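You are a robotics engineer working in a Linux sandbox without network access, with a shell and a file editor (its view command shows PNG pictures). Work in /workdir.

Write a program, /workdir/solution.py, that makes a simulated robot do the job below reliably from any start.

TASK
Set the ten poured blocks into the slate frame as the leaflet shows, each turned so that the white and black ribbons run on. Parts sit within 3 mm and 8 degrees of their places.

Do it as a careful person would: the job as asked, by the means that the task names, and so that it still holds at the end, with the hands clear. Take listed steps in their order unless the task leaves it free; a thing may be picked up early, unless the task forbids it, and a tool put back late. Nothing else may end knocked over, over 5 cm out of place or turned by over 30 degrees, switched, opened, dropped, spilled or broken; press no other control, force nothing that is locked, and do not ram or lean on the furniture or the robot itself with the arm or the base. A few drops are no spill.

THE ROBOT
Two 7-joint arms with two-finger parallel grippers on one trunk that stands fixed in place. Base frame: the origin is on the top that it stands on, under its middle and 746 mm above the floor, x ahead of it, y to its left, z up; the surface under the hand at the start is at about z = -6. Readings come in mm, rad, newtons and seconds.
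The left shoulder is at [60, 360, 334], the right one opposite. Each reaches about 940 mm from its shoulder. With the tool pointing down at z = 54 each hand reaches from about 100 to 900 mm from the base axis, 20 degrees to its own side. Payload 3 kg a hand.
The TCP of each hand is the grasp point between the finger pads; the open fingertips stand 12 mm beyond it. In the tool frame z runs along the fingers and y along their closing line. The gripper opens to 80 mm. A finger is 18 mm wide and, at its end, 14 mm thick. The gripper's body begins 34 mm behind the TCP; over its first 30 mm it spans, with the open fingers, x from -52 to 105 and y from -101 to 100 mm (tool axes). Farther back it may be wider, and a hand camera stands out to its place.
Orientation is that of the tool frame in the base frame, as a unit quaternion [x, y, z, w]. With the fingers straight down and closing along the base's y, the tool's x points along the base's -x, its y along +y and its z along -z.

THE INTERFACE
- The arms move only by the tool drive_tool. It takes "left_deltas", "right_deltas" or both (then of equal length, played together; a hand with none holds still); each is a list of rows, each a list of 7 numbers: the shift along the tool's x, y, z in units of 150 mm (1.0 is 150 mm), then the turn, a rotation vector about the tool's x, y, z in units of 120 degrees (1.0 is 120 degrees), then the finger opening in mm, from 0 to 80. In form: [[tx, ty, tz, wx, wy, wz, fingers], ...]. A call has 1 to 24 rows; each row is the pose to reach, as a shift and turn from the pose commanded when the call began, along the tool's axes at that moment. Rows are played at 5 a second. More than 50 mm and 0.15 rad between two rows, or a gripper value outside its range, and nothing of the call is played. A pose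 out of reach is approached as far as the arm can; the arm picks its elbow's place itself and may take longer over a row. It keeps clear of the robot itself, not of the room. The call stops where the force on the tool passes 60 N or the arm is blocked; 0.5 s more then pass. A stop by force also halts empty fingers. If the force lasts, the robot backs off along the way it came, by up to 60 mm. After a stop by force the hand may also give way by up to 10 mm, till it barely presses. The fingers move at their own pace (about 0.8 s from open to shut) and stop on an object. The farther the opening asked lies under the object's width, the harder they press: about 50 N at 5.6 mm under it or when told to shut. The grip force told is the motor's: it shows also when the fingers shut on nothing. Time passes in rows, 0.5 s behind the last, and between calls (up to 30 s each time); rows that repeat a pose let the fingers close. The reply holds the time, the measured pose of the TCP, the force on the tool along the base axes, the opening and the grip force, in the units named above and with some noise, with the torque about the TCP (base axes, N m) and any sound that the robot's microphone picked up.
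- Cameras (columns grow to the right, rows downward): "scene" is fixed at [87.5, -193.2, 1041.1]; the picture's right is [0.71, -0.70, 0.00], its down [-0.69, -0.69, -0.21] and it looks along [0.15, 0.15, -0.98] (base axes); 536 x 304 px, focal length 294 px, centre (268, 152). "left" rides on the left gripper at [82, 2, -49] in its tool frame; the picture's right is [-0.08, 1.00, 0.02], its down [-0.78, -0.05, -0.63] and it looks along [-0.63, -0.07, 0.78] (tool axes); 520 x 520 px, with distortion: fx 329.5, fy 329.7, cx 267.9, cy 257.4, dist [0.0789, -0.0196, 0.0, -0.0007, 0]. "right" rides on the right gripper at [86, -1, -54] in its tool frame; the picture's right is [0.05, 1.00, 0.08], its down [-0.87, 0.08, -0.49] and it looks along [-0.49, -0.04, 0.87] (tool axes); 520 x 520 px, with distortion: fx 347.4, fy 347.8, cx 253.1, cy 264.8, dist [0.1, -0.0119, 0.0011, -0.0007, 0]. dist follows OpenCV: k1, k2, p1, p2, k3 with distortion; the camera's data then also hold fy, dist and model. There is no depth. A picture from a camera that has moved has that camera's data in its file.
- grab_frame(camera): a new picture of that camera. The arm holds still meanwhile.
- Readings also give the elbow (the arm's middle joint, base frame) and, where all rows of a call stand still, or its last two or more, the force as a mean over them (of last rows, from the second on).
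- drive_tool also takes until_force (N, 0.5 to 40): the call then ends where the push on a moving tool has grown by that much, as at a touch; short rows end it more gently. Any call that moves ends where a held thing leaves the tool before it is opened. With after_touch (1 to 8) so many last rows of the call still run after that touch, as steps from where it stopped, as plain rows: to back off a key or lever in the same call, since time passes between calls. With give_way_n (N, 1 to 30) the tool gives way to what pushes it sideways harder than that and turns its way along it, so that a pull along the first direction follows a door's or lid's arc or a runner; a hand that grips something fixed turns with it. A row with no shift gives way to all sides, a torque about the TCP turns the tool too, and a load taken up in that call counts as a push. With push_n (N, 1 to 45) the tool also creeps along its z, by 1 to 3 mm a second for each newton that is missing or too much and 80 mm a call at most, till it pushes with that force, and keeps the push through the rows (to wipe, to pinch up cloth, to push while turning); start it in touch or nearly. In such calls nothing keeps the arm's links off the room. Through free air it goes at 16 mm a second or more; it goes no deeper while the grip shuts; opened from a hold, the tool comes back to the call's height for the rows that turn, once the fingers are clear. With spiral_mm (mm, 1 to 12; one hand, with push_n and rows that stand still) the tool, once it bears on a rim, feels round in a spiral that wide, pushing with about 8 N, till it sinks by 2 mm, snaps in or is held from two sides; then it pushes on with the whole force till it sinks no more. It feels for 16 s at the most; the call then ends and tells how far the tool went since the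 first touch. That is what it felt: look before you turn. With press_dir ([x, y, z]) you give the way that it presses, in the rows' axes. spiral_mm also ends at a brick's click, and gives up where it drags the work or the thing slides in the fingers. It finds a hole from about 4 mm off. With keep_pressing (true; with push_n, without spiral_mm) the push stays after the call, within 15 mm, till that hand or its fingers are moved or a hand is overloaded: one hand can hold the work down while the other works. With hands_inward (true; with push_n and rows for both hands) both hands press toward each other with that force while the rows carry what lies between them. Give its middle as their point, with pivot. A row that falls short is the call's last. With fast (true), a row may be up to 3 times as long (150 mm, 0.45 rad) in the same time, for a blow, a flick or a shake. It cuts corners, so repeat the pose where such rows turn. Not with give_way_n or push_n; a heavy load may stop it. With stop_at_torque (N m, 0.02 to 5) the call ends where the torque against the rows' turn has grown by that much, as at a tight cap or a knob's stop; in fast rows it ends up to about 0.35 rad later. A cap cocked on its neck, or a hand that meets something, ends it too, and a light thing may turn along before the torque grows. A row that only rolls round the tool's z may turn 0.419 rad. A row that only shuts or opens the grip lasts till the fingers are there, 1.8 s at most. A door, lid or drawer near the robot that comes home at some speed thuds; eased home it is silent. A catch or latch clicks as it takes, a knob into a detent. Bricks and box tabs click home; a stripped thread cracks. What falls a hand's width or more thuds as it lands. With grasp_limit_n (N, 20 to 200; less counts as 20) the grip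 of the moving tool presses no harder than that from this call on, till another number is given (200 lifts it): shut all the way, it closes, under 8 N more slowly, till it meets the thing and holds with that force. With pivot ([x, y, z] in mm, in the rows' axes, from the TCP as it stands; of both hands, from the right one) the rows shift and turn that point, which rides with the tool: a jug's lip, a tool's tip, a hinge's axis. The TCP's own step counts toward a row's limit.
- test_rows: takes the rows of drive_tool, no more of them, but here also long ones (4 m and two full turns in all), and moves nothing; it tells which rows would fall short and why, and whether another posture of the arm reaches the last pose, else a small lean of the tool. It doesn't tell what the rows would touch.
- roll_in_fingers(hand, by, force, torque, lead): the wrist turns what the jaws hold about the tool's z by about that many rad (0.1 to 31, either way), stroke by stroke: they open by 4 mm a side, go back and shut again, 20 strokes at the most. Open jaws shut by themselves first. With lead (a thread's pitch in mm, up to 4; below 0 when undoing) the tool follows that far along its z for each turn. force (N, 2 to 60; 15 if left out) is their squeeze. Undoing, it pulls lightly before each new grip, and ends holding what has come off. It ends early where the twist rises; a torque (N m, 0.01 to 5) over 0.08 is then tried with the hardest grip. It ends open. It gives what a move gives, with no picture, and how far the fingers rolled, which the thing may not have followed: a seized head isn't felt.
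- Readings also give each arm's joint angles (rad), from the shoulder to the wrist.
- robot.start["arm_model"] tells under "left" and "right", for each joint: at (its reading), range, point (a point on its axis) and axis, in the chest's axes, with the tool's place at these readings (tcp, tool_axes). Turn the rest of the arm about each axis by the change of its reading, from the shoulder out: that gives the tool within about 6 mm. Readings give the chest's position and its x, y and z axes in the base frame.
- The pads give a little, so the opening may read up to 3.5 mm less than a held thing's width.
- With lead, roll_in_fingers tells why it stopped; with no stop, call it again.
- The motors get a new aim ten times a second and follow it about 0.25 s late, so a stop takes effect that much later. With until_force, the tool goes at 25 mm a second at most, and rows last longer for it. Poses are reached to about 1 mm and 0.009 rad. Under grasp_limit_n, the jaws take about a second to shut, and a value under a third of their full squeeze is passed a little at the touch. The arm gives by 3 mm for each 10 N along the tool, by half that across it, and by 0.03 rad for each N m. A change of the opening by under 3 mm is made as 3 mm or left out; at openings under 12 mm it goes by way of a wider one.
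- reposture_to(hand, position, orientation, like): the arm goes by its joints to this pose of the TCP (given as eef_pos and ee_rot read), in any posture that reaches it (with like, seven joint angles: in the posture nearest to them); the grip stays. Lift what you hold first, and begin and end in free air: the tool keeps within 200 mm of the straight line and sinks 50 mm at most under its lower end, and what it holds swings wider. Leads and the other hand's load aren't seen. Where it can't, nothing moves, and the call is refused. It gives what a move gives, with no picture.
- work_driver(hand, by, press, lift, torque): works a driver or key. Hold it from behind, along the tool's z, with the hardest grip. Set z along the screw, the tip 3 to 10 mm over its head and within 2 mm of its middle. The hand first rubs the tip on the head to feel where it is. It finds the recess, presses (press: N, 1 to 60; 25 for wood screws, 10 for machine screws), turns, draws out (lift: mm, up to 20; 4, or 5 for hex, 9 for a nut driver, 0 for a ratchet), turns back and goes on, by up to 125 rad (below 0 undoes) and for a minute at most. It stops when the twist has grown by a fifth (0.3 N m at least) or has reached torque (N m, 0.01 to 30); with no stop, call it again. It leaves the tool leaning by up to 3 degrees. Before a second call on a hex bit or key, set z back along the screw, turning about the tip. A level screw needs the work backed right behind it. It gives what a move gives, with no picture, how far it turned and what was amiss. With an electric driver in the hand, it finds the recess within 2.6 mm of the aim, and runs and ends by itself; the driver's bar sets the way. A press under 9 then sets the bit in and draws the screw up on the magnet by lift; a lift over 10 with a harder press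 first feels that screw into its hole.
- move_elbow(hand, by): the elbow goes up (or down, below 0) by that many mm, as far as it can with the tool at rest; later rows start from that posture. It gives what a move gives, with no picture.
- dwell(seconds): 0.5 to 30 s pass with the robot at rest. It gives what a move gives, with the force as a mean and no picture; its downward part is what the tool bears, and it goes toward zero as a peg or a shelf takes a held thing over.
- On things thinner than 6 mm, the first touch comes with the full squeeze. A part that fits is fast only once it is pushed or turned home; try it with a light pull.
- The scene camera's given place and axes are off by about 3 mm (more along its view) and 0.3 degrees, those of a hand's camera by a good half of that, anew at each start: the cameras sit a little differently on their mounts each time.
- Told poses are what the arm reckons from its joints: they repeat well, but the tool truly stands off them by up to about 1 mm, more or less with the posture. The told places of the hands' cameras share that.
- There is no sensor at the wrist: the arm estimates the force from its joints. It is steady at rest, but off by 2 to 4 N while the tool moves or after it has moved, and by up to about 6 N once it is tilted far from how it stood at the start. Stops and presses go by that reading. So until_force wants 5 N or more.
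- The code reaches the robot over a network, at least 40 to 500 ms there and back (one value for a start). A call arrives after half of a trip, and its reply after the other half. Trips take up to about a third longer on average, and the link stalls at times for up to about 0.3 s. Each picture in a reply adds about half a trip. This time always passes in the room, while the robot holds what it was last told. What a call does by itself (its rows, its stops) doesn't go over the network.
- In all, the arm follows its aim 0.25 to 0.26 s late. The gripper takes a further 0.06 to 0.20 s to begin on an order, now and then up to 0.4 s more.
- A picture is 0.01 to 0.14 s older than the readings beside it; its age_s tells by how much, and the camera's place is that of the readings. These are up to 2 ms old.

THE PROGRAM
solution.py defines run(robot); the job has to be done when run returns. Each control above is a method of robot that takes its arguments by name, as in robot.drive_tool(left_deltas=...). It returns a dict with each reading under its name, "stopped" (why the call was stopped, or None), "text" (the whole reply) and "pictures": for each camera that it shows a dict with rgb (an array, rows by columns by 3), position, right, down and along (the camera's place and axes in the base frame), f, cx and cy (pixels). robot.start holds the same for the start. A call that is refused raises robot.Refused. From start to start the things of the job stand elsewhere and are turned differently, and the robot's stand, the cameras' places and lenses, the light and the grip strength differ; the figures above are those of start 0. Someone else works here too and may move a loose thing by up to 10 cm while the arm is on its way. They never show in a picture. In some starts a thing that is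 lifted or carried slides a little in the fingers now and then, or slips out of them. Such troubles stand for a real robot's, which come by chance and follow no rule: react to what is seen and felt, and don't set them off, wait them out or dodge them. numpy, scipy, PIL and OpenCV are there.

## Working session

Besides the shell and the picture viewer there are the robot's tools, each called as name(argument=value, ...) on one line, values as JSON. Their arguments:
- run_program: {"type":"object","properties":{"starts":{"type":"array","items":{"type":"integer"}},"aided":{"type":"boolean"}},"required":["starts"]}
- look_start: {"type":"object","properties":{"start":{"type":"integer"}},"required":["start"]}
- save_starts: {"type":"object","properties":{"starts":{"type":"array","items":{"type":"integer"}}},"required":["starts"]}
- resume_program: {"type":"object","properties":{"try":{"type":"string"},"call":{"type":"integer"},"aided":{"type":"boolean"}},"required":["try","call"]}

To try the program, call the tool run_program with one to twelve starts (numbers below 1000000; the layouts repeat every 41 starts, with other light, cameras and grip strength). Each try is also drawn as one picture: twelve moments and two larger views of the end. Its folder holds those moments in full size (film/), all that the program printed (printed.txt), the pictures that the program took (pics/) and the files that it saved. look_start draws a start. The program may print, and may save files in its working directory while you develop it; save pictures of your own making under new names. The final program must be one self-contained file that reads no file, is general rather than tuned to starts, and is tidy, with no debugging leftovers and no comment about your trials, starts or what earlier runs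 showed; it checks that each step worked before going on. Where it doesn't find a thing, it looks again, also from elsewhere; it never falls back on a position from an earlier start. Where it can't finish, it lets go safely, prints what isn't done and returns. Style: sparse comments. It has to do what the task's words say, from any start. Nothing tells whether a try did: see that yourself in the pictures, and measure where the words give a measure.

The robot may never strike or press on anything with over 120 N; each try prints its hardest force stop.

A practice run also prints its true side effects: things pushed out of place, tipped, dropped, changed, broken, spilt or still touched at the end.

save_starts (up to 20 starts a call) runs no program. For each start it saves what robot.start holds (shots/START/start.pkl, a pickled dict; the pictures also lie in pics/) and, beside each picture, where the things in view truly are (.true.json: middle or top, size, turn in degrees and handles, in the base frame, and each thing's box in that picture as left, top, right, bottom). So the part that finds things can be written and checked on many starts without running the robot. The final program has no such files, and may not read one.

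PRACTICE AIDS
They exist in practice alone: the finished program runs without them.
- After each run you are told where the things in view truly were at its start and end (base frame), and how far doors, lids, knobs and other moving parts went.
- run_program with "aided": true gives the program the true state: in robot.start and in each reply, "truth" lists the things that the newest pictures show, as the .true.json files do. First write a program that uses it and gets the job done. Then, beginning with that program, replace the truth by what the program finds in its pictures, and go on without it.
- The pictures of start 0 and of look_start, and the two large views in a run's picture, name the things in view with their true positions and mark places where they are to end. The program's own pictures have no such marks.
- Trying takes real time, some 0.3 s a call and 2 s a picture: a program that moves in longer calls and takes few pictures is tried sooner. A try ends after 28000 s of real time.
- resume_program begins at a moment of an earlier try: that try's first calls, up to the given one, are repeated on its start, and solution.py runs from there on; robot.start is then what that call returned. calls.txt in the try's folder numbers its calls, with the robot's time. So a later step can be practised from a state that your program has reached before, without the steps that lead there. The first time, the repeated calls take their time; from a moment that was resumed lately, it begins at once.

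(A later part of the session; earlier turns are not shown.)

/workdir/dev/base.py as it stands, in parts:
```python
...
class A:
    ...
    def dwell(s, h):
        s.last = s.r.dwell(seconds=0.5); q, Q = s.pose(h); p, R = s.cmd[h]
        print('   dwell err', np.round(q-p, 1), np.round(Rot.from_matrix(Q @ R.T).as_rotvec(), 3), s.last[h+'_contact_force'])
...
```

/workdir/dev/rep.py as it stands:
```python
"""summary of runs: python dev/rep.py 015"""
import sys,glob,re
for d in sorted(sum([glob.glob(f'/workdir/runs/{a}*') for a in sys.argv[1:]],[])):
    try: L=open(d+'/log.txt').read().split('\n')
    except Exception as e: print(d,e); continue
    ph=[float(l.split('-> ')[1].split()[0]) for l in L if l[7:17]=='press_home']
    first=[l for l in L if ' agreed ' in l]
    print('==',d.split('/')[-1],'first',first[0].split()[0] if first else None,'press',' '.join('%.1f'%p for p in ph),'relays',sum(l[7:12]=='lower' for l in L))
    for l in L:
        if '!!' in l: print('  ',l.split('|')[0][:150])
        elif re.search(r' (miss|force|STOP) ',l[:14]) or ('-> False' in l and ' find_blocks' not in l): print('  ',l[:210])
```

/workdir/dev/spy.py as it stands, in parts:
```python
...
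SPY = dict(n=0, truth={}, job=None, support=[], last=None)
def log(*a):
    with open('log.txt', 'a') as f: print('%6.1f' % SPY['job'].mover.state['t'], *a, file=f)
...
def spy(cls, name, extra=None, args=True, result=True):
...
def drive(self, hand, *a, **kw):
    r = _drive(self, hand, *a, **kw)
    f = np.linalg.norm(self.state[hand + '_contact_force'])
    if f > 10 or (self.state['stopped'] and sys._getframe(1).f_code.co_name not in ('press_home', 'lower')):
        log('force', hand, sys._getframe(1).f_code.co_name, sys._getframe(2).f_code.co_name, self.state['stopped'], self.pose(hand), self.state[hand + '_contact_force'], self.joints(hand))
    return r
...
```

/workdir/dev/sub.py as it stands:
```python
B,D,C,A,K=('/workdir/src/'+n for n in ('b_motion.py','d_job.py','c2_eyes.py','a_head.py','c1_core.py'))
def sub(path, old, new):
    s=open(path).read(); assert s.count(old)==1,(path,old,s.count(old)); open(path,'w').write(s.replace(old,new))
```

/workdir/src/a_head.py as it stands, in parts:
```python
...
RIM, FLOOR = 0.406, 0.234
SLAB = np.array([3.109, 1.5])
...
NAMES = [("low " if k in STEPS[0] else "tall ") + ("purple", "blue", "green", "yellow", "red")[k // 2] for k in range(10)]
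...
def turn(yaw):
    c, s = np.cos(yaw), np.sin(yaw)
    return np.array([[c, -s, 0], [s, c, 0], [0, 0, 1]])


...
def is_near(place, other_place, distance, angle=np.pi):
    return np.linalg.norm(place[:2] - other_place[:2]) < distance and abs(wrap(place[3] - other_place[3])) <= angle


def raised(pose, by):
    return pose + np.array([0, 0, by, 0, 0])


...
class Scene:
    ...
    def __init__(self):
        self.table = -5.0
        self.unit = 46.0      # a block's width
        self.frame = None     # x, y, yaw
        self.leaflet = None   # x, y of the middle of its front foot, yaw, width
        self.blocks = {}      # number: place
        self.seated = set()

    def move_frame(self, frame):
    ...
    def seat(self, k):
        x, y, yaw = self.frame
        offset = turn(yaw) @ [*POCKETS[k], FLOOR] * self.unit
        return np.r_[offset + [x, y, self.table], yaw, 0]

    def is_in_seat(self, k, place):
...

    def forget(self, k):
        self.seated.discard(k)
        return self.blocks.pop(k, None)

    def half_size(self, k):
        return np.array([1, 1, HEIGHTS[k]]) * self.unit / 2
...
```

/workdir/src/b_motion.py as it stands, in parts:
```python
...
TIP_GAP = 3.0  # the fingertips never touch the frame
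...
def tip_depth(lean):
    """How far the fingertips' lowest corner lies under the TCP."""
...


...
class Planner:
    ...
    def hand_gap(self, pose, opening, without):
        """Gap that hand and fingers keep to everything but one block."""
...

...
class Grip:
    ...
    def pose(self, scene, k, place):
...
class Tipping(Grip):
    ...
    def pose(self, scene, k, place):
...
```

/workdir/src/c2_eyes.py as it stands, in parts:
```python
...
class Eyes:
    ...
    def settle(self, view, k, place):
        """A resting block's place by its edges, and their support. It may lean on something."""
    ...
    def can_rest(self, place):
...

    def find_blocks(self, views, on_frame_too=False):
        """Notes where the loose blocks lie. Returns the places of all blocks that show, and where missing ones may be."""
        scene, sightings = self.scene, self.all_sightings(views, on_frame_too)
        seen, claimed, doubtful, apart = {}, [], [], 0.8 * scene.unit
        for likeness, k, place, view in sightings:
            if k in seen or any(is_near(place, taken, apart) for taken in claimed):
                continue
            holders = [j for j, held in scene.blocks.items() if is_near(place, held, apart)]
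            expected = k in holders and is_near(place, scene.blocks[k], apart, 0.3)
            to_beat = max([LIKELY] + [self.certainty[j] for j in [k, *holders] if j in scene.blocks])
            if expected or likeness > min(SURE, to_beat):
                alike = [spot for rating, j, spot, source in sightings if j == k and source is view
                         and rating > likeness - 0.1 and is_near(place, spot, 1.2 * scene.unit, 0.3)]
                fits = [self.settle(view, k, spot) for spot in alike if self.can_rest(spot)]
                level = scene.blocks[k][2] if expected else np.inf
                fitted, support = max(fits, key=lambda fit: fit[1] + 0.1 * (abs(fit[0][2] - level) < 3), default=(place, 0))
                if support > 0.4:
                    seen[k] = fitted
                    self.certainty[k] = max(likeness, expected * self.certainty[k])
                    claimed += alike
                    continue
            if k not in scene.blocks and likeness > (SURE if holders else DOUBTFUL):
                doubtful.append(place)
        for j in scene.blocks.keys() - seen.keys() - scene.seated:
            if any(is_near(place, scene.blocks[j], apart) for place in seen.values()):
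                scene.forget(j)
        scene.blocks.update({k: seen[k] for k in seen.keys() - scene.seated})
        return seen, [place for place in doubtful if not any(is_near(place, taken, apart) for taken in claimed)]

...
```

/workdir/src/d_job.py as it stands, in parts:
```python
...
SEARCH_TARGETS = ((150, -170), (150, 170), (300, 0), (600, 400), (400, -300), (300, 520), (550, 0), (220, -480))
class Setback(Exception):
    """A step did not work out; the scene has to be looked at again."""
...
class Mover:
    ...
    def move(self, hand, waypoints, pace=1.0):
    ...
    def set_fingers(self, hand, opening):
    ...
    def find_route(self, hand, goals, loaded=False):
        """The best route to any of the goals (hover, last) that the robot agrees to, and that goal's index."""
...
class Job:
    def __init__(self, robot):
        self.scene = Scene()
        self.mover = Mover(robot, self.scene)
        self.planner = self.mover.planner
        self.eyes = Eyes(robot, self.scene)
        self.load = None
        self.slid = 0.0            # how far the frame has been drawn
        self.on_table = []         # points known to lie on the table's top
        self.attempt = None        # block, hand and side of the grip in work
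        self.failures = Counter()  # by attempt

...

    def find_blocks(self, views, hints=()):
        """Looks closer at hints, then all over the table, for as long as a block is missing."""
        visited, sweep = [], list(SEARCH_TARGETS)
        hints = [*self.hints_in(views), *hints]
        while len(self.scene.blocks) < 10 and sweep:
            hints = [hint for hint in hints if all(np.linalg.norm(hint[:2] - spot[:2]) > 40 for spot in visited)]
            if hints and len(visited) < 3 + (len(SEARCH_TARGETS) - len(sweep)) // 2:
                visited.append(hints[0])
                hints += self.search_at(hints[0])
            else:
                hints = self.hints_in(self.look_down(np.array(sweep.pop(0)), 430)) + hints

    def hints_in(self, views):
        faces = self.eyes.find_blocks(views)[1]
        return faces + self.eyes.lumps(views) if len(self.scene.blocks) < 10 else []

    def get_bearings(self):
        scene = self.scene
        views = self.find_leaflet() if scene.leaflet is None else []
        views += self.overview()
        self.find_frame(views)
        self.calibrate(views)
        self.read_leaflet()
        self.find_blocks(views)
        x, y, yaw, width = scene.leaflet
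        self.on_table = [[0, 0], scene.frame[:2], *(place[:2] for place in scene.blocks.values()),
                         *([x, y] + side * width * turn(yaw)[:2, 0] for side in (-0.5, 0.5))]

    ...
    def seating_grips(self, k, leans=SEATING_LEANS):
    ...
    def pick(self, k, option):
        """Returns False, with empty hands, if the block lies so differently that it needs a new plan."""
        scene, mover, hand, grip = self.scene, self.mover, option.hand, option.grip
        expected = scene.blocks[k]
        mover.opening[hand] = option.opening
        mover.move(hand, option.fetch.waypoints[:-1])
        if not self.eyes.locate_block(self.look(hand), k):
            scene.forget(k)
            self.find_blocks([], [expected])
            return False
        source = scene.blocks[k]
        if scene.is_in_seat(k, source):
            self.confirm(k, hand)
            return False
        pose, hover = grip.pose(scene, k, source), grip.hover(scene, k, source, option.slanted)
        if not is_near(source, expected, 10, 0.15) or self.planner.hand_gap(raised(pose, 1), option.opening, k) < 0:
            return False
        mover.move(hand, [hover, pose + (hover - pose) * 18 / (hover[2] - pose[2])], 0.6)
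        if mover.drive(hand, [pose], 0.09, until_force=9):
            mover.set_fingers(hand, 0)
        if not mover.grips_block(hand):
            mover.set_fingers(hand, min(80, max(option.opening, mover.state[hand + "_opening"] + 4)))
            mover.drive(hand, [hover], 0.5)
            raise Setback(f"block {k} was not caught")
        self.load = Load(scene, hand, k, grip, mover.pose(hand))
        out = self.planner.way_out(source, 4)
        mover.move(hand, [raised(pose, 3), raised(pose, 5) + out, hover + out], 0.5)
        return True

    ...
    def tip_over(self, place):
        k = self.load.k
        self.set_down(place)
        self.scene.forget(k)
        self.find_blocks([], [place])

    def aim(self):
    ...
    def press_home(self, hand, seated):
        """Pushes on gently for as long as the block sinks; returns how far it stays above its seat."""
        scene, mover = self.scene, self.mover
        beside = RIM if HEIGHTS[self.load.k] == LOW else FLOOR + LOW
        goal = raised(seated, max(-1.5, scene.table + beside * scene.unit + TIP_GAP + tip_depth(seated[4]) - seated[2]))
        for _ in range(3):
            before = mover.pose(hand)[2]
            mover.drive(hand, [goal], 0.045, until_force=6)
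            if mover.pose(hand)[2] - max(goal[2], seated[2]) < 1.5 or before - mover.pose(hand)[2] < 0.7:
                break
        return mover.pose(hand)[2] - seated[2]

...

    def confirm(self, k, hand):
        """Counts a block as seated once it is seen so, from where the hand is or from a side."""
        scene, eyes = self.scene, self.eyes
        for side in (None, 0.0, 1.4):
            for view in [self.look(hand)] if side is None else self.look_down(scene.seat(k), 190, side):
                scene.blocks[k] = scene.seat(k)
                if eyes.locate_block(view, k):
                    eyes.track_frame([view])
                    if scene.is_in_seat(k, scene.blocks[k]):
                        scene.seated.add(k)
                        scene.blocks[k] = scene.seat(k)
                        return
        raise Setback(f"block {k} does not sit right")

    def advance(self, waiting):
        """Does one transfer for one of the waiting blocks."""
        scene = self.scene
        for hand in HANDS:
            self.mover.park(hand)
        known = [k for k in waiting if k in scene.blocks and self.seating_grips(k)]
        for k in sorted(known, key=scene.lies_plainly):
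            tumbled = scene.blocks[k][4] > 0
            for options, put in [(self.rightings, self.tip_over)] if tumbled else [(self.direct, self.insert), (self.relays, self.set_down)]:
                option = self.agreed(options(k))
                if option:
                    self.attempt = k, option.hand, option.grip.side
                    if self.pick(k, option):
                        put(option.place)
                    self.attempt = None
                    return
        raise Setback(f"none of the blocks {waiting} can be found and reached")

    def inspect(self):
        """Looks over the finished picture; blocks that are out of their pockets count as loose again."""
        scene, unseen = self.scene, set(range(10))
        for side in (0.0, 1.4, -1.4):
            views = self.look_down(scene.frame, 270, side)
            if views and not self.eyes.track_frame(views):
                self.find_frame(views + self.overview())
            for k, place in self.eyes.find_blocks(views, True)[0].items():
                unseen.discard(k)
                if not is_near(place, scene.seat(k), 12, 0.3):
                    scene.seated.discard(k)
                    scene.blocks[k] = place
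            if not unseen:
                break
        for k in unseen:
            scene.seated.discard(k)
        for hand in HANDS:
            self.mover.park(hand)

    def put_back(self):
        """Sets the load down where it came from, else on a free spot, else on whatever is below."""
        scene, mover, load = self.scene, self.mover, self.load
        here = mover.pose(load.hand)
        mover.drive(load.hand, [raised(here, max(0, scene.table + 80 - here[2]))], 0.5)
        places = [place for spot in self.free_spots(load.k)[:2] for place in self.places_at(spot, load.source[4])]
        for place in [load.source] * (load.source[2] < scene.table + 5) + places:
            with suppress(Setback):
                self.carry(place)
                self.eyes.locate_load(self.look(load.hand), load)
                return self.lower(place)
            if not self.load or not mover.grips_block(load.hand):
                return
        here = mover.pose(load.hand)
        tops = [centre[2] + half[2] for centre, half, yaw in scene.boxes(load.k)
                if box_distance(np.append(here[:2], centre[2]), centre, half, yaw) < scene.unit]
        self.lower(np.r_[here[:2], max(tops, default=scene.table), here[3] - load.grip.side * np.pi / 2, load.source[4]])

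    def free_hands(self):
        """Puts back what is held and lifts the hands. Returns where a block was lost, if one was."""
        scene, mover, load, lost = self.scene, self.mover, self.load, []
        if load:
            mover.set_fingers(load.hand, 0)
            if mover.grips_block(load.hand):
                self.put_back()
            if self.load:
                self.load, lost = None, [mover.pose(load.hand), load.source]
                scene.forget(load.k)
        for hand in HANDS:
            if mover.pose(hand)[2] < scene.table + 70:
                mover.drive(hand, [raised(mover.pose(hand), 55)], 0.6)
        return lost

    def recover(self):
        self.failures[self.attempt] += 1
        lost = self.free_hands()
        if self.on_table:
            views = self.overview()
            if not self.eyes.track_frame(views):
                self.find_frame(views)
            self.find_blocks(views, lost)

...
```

View /workdir/view/t.png

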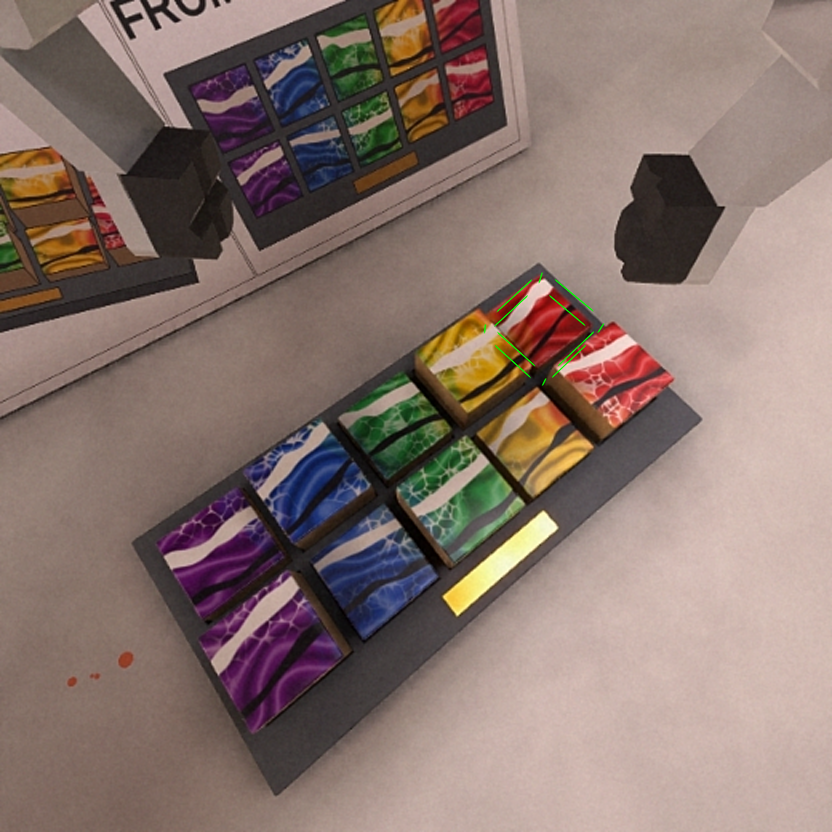

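```bash
cd /workdir/dev; python - <<'E'
from sub import *
sub(A,'''        self.blocks = {}      # number: place
''','''        self.blocks = {}      # number: place
        self.last_seen = {}   # where missing blocks were
''')
sub(A,'''        self.seated.discard(k)
        return self.blocks.pop(k, None)
''','''        self.seated.discard(k)
        if k in self.blocks:
            self.last_seen[k] = self.blocks.pop(k)
''')
sub(C,'''                alike = [spot for rating, j, spot, source in sightings if j == k and source is view
                         and rating > likeness - 0.1 and is_near(place, spot, 1.2 * scene.unit, 0.3)]
                fits = [self.settle(view, k, spot) for spot in alike if self.can_rest(spot)]
                level = scene.blocks[k][2] if expected else np.inf
                fitted, support = max(fits, key=lambda fit: fit[1] + 0.1 * (abs(fit[0][2] - level) < 3), default=(place, 0))
                if support > 0.4:
                    seen[k] = fitted
                    self.certainty[k] = max(likeness, expected * self.certainty[k])
                    claimed += alike
                    continue
''','''                alike = [(rating, spot) for rating, j, spot, source in sightings if j == k and source is view
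                         and rating > likeness - 0.1 and is_near(place, spot, 1.2 * scene.unit, 0.3)]
                fitted, support = self.best_level(view, k, alike, scene.blocks[k][2] if expected else np.inf)
                if support > 0.4:
                    seen[k] = fitted
                    self.certainty[k] = max(likeness, expected * self.certainty[k])
                    claimed += [spot for _, spot in alike]
                    continue
''')
sub(C,'''    def find_blocks(self, views, on_frame_too=False):
''','''    def best_level(self, view, k, alike, expected):
        """Settles each (likeness, place) that one face gave at different levels; returns the best place and its support."""
        fits = [(0, None, 0.0)]
        for likeness, spot in alike:
            if self.can_rest(spot):
                place, support = self.settle(view, k, spot)
                fits.append((support + 2 * likeness + 0.1 * (abs(place[2] - expected) < 3), place, support))
        return max(fits, key=lambda fit: fit[0])[1:]

    def find_blocks(self, views, on_frame_too=False):
''')
sub(D,'''    def find_blocks(self, views, hints=()):
        """Looks closer at hints, then all over the table, for as long as a block is missing."""
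        visited, sweep = [], list(SEARCH_TARGETS)
        hints = [*self.hints_in(views), *hints]
        while len(self.scene.blocks) < 10 and sweep:
''','''    def find_blocks(self, views=()):
        """Looks closer at hints, then all over the table, for as long as a block is missing."""
        scene, visited, sweep = self.scene, [], list(SEARCH_TARGETS)
        hints = self.hints_in(views, [place for k, place in scene.last_seen.items() if k not in scene.blocks])
        while len(scene.blocks) < 10 and sweep:
''')
sub(D,'''    def hints_in(self, views):
        faces = self.eyes.find_blocks(views)[1]
        return faces + self.eyes.lumps(views) if len(self.scene.blocks) < 10 else []
''','''    def hints_in(self, views, former=()):
        """Where to look for missing blocks: at doubtful faces, at bare wood near their former places, then at the rest."""
        faces = self.eyes.find_blocks(views)[1]
        lumps = self.eyes.lumps(views) if views and len(self.scene.blocks) < 10 else []
        near = [lump for lump in lumps if any(np.linalg.norm(lump[:2] - place[:2]) < 130 for place in former)]
        return [*faces, *near, *former, *lumps]
''')
sub(D,'''            scene.forget(k)
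            self.find_blocks([], [expected])
            return False
        source = scene.blocks[k]
        if scene.is_in_seat(k, source):
            self.confirm(k, hand)
            return False
        pose, hover''','''            scene.forget(k)
            self.find_blocks()
            return False
        source = scene.blocks[k]
        pose, hover''')
sub(D,'''        if not is_near(source, expected, 10, 0.15) or self.planner.hand_gap(raised(pose, 1), option.opening, k) < 0:
            return False
''','''        if scene.is_in_seat(k, source) or not is_near(source, expected, 10, 0.15) \\
                or self.planner.hand_gap(raised(pose, 1), option.opening, k) < 0:
            return False
''')
sub(D,'''        self.scene.forget(k)
        self.find_blocks([], [place])
''','''        self.scene.forget(k)
        self.find_blocks()
''')
sub(D,'''        goal = raised(seated, max(-1.5, scene.table + beside * scene.unit + TIP_GAP + tip_depth(seated[4]) - seated[2]))
        for _ in range(3):
''','''        goal = raised(seated, max(-1.5, scene.table + beside * scene.unit + TIP_GAP + tip_depth(seated[4]) - seated[2]))
        if goal[2] - seated[2] > (RIM - FLOOR) * scene.unit / 2:
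            raise Setback(f"block {self.load.k} is held too deep to go in")
        for _ in range(3):
''')
sub(D,'''    def confirm(self, k, hand):
        """Counts a block as seated once it is seen so, from where the hand is or from a side."""
        scene, eyes = self.scene, self.eyes
        for side in (None, 0.0, 1.4):
''','''    def confirm(self, k, hand=None):
        """Counts a block as seated once it is seen so, from where that hand is or from a side."""
        scene, eyes = self.scene, self.eyes
        for side in (None, 0.0, 1.4) if hand else (0.0, 1.4):
''')
sub(D,'''        known = [k for k in waiting if k in scene.blocks and self.seating_grips(k)]
        for k in sorted(known, key=scene.lies_plainly):
            tumbled = scene.blocks[k][4] > 0
''','''        known = [k for k in waiting if k in scene.blocks]
        for k in sorted(known, key=scene.lies_plainly):
            if scene.is_in_seat(k, scene.blocks[k]):
                return self.confirm(k)
            if not self.seating_grips(k):
                continue
            tumbled = scene.blocks[k][4] > 0
''')
sub(D,'''                    return
        raise Setback(f"none of the blocks {waiting} can be found and reached")
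''','''                    return
        for k in known:
            scene.forget(k)
        raise Setback(f"none of the blocks {waiting} can be found and reached")
''')
sub(D,'''        """Looks over the finished picture; blocks that are out of their pockets count as loose again."""''',
'''        """Looks over the finished picture; blocks that no view shows in their pockets count as loose again."""''')
sub(D,'''            for k, place in self.eyes.find_blocks(views, True)[0].items():
                unseen.discard(k)
                if not is_near(place, scene.seat(k), 12, 0.3):
                    scene.seated.discard(k)
                    scene.blocks[k] = place
            if not unseen:
                break
        for k in unseen:
            scene.seated.discard(k)
''','''            seen, _ = self.eyes.find_blocks(views, True)
            unseen -= {k for k, place in seen.items() if scene.is_in_seat(k, place)}
            if not unseen:
                break
        for k in unseen:
            scene.forget(k)
        self.find_blocks()
''')
sub(D,'''        for place in [load.source] * (load.source[2] < scene.table + 5) + places:
''','''        for place in [load.source, *places] if load.source[2] < scene.table + 5 else places:
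''')
sub(D,'''        """Puts back what is held and lifts the hands. Returns where a block was lost, if one was."""
        scene, mover, load, lost = self.scene, self.mover, self.load, []
''','''        """Puts back what is held and lifts the hands."""
        scene, mover, load = self.scene, self.mover, self.load
''')
sub(D,'''                self.load, lost = None, [mover.pose(load.hand), load.source]
                scene.forget(load.k)
''','''                self.load = None
                scene.forget(load.k)
                scene.last_seen[load.k] = mover.pose(load.hand)
''')
sub(D,'''                mover.drive(hand, [raised(mover.pose(hand), 55)], 0.6)
        return lost
''','''                mover.drive(hand, [raised(mover.pose(hand), 55)], 0.6)
''')
sub(D,'''        lost = self.free_hands()
''','''        self.free_hands()
''')
sub(D,'self.find_blocks(views, lost)','self.find_blocks(views)')
E
cat > sab.py <<'E'


# ---- dev only: lets blocks fall on purpose, to practise the recovery
_pick = Job.pick
SAB = dict(done=[], rng=None)
def pick(self, k, option):
    if not _pick(self, k, option): return False
    S, M, hand = self.scene, self.mover, option.hand
    if SAB['rng'] is None: SAB['rng'] = np.random.default_rng(int(self.mover.robot.start['pictures']['left']['rgb'].sum()) + SALT)
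    rng = SAB['rng']
    if len(S.seated) in SAB['done'] or len(S.seated) not in SAB.setdefault('when', list(rng.choice(5, 2, False)) + list(5 + rng.choice(5, 2, False))): return True
    SAB['done'].append(len(S.seated))
    for _ in range(8):
        kind = rng.choice(['table', 'table', 'frame', 'frame', 'block'])
        here = M.pose(hand); loose = [j for j in S.blocks if j != k and j not in S.seated]
        if kind == 'table': xy = here[:2] + (S.seat(k)[:2] - here[:2]) * rng.uniform(0, 0.5) + rng.normal(0, 10, 2)
        elif kind == 'frame': xy = S.frame[:2] + turn(S.frame[2])[:2, :2] @ (SLAB * S.unit * rng.uniform(-1.05, 1.05, 2))
        elif loose: xy = S.blocks[rng.choice(loose)][:2] + rng.normal(0, 18, 2)
        else: continue
        goal = np.r_[xy, S.table + rng.uniform(85, 115), here[3] + rng.uniform(-0.8, 0.8), rng.uniform(0.0, 0.9)]
        route, _ = M.find_route(hand, [(goal, goal)], loaded=True)
        if route: break
    else: return True
    M.move(hand, route.waypoints[:-1])
    M.set_fingers(hand, 80); M.state = M.robot.dwell(seconds=1.0)
    SPY['truth'].update({t['name']: t for t in M.robot.grab_frame(camera='scene').get('truth', [])})
    t = SPY['truth'].get(NAMES[k] + ' block', {})
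    log('DROP', k, kind, goal, t.get('centre'), 'tilt', t.get('tilt'))
    raise Setback(f'practice drop of {k} over {kind}: {t.get("centre")} tilt {t.get("tilt")}')
Job.pick = pick
E
cat > build.sh <<'E'
#!/bin/bash
cd /workdir; cat src/a_head.py src/b_motion.py src/c1_core.py src/c2_eyes.py src/d_job.py > solution.py
[ "$1" = final ] || cat dev/spy.py >> solution.py
[ "$1" = sab ] && { echo "SALT = ${2:-0}"; cat dev/sab.py; } >> solution.py
python -c "import ast;ast.parse(open('/workdir/solution.py').read())" && (python -m pyflakes solution.py 2>/dev/null; wc -l solution.py)
E
./build.sh sab
```

```text
1896 solution.py
```

run_program(starts=[2,3,5,9], aided=true)

```text
start 2: the program ran to its end; ended at 1084 s after 616 calls; force stops 0; side effects: none; picture: runs/022_start2/film.png
truly, at the start (base frame, mm): slate frame middle [364.0, -5.0, 7.0], turned -96.0 degrees; low purple block middle [384.0, -255.0, 7.0], turned 90.0 degrees; tall purple block middle [199.0, -94.0, 15.0], turned 80.0 degrees; tall blue block middle [450.0, 247.0, 15.0], turned 19.0 degrees; low blue block middle [226.0, 150.0, 7.0], turned -131.0 degrees; low green block middle [349.0, 263.0, 7.0], turned 116.0 degrees; tall green block middle [134.0, 7.0, 15.0], turned 18.0 degrees; tall yellow block middle [220.0, 34.0, 15.0], turned -28.0 degrees; low yellow block middle [212.0, 251.0, 7.0], turned 89.0 degrees; low red block middle [479.0, -120.0, 7.0], turned -113.0 degrees; tall red block middle [281.0, -231.0, 15.0], turned -77.0 degrees; leaflet middle [641.0, -3.0, 135.0], turned -93.0 degrees
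truly, at the end (base frame, mm): slate frame middle [364.0, -5.0, 7.0], turned -96.0 degrees; low purple block middle [413.0, 107.0, 19.0], turned -95.0 degrees; tall purple block middle [355.0, 113.0, 27.0], turned -96.0 degrees; tall blue block middle [406.0, 48.0, 27.0], turned -96.0 degrees; low blue block middle [349.0, 54.0, 19.0], turned -96.0 degrees; low green block middle [401.0, -10.0, 19.0], turned -96.0 degrees; tall green block middle [343.0, -3.0, 27.0], turned -96.0 degrees; tall yellow block middle [394.0, -66.0, 27.0], turned -96.0 degrees; low yellow block middle [337.0, -62.0, 19.0], turned -96.0 degrees; low red block middle [389.0, -125.0, 19.0], turned -96.0 degrees; tall red block middle [330.0, -118.0, 27.0], turned -96.0 degrees
Setback: practice drop of 8 over frame: [335.0, -87.0, 27.0] tilt 0
Setback: practice drop of 7 over frame: [485.0, 159.0, 7.0] tilt 0
Setback: practice drop of 6 over table: [260.0, 101.0, 15.0] tilt 180
Setback: block 6 was not caught
Setback: practice drop of 2 over frame: [209.0, 78.0, 15.0] tilt 180
All ten blocks sit in the frame as the leaflet shows.
t 1084 cpu 63 pics 118

start 3: the program ran to its end; ended at 702 s after 491 calls; force stops 0; side effects: none; picture: runs/022_start3/film.png
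truly, at the start (base frame, mm): slate frame middle [375.0, -84.0, 6.0], turned -92.0 degrees; low purple block middle [201.0, -147.0, 6.0], turned 68.0 degrees; tall purple block middle [220.0, -239.0, 13.0], turned 67.0 degrees; tall blue block middle [292.0, -342.0, 13.0], turned -15.0 degrees; low blue block middle [333.0, -270.0, 6.0], turned 115.0 degrees; low green block middle [182.0, 163.0, 6.0], turned -26.0 degrees; tall green block middle [460.0, 112.0, 13.0], turned -171.0 degrees; tall yellow block middle [424.0, -325.0, 13.0], turned 172.0 degrees; low yellow block middle [457.0, 235.0, 6.0], turned 126.0 degrees; low red block middle [254.0, -12.0, 6.0], turned -95.0 degrees; tall red block middle [492.0, -45.0, 13.0], turned -116.0 degrees; leaflet middle [666.0, -34.0, 124.0], turned -90.0 degrees
truly, at the end (base frame, mm): slate frame middle [376.0, -84.0, 6.0], turned -92.0 degrees; low purple block middle [411.0, 15.0, 16.0], turned -92.0 degrees; tall purple block middle [362.0, 18.0, 23.0], turned -93.0 degrees; tall blue block middle [409.0, -35.0, 23.0], turned -92.0 degrees; low blue block middle [360.0, -32.0, 16.0], turned -92.0 degrees; low green block middle [407.0, -85.0, 16.0], turned -92.0 degrees; tall green block middle [357.0, -82.0, 23.0], turned -93.0 degrees; tall yellow block middle [406.0, -135.0, 23.0], turned -92.0 degrees; low yellow block middle [356.0, -134.0, 16.0], turned -92.0 degrees; low red block middle [403.0, -186.0, 16.0], turned -92.0 degrees; tall red block middle [352.0, -184.0, 23.0], turned -92.0 degrees
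Setback: block 8 was not caught
Setback: practice drop of 8 over block: [403.0, -261.0, 6.0] tilt 0
Setback: the right hand fell short: stopped in row 5 (right hand): the held thing left the tool; the commanded pose is now the measured one
Setback: practice drop of 3 over frame: [245.0, -51.0, 6.0] tilt 180
Setback: the right hand fell short: stopped in row 1 (right hand): the held thing left the tool; the commanded pose is now the measured one
Setback: the left hand fell short: stopped in row 5 (left hand): the held thing left the tool; the commanded pose is now the measured one
Setback: practice drop of 5 over table: [461.0, 159.0, 19.0] tilt 90
Setback: practice drop of 1 over frame: [244.0, -146.0, 19.0] tilt 90
Setback: the left hand fell short: stopped in row 5 (left hand): the held thing left the tool; the commanded pose is now the measured one
All ten blocks sit in the frame as the leaflet shows.
t 702 cpu 48 pics 96

start 5: the program ran to its end; ended at 1267 s after 790 calls; force stops 0; side effects: none; picture: runs/022_start5/film.png
truly, at the start (base frame, mm): slate frame middle [354.0, 60.0, 5.0], turned -84.0 degrees; low purple block middle [294.0, 248.0, 5.0], turned -94.0 degrees; tall purple block middle [450.0, -252.0, 12.0], turned 95.0 degrees; tall blue block middle [206.0, 50.0, 12.0], turned -144.0 degrees; low blue block middle [351.0, -244.0, 5.0], turned 33.0 degrees; low green block middle [195.0, 266.0, 5.0], turned 86.0 degrees; tall green block middle [232.0, 481.0, 12.0], turned 97.0 degrees; tall yellow block middle [448.0, 270.0, 12.0], turned 74.0 degrees; low yellow block middle [250.0, -45.0, 5.0], turned 72.0 degrees; low red block middle [455.0, 154.0, 5.0], turned 11.0 degrees; tall red block middle [334.0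, -175.0, 12.0], turned -71.0 degrees; leaflet middle [650.0, 81.0, 137.0], turned -84.0 degrees
truly, at the end (base frame, mm): 
Setback: practice drop of 3 over table: [289.0, -102.0, 14.0] tilt 27
Setback: block 3 is not in the fingers as it should be
Setback: block 3 is not in the fingers as it should be
Setback: block 3 is not in the fingers as it should be
Setback: the left hand fell short: stopped in row 6 (left hand): the held thing left the tool; the commanded pose is now the measured one
Setback: practice drop of 0 over table: [307.0, 260.0, 5.0] tilt 0
Setback: practice drop of 6 over block: [448.0, 270.0, 12.0] tilt 0
Setback: practice drop of 1 over table: [450.0, -252.0, 12.0] tilt 0
Setback: none of the blocks [6] can be found and reached
Setback: none of the blocks [6] can be found and reached
Setback: none of the blocks [6] can be found and reached
Setback: none of the blocks [6] can be found and reached
Setback: none of the blocks [6] can be found and reached
Setback: none of the blocks [6] can be found and reached
Setback: none of the blocks [6] can be found and reached
Not done: these blocks are not set: tall yellow
t 1267 cpu 138 pics 174

start 9: the program ran to its end; ended at 611 s after 432 calls; force stops 0; side effects: none; picture: runs/022_start9/film.png
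truly, at the start (base frame, mm): slate frame middle [438.0, -83.0, 6.0], turned 86.0 degrees; low purple block middle [418.0, 152.0, 6.0], turned 133.0 degrees; tall purple block middle [252.0, -332.0, 14.0], turned 6.0 degrees; tall blue block middle [292.0, 193.0, 14.0], turned -4.0 degrees; low blue block middle [454.0, 283.0, 6.0], turned -152.0 degrees; low green block middle [401.0, -356.0, 6.0], turned -29.0 degrees; tall green block middle [480.0, -287.0, 14.0], turned -76.0 degrees; tall yellow block middle [307.0, 458.0, 14.0], turned -1.0 degrees; low yellow block middle [175.0, 103.0, 6.0], turned 65.0 degrees; low red block middle [260.0, -59.0, 6.0], turned 178.0 degrees; tall red block middle [251.0, -218.0, 14.0], turned -5.0 degrees; leaflet middle [660.0, 10.0, 139.0], turned -88.0 degrees
truly, at the end (base frame, mm): slate frame middle [438.0, -84.0, 6.0], turned 87.0 degrees; low purple block middle [395.0, -197.0, 18.0], turned 87.0 degrees; tall purple block middle [453.0, -201.0, 26.0], turned 87.0 degrees; tall blue block middle [399.0, -139.0, 26.0], turned 86.0 degrees; low blue block middle [457.0, -142.0, 18.0], turned 87.0 degrees; low green block middle [402.0, -83.0, 18.0], turned 87.0 degrees; tall green block middle [459.0, -85.0, 26.0], turned 86.0 degrees; tall yellow block middle [405.0, -24.0, 26.0], turned 86.0 degrees; low yellow block middle [463.0, -28.0, 18.0], turned 87.0 degrees; low red block middle [408.0, 33.0, 18.0], turned 87.0 degrees; tall red block middle [466.0, 30.0, 26.0], turned 87.0 degrees
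Setback: practice drop of 8 over frame: [416.0, -206.0, 26.0] tilt 0
Setback: practice drop of 7 over frame: [410.0, -24.0, 22.0] tilt 11
Setback: practice drop of 2 over table: [307.0, 41.0, 14.0] tilt 0
Setback: practice drop of 1 over frame: [252.0, -332.0, 14.0] tilt 0
All ten blocks sit in the frame as the leaflet shows.
t 611 cpu 41 pics 87
```

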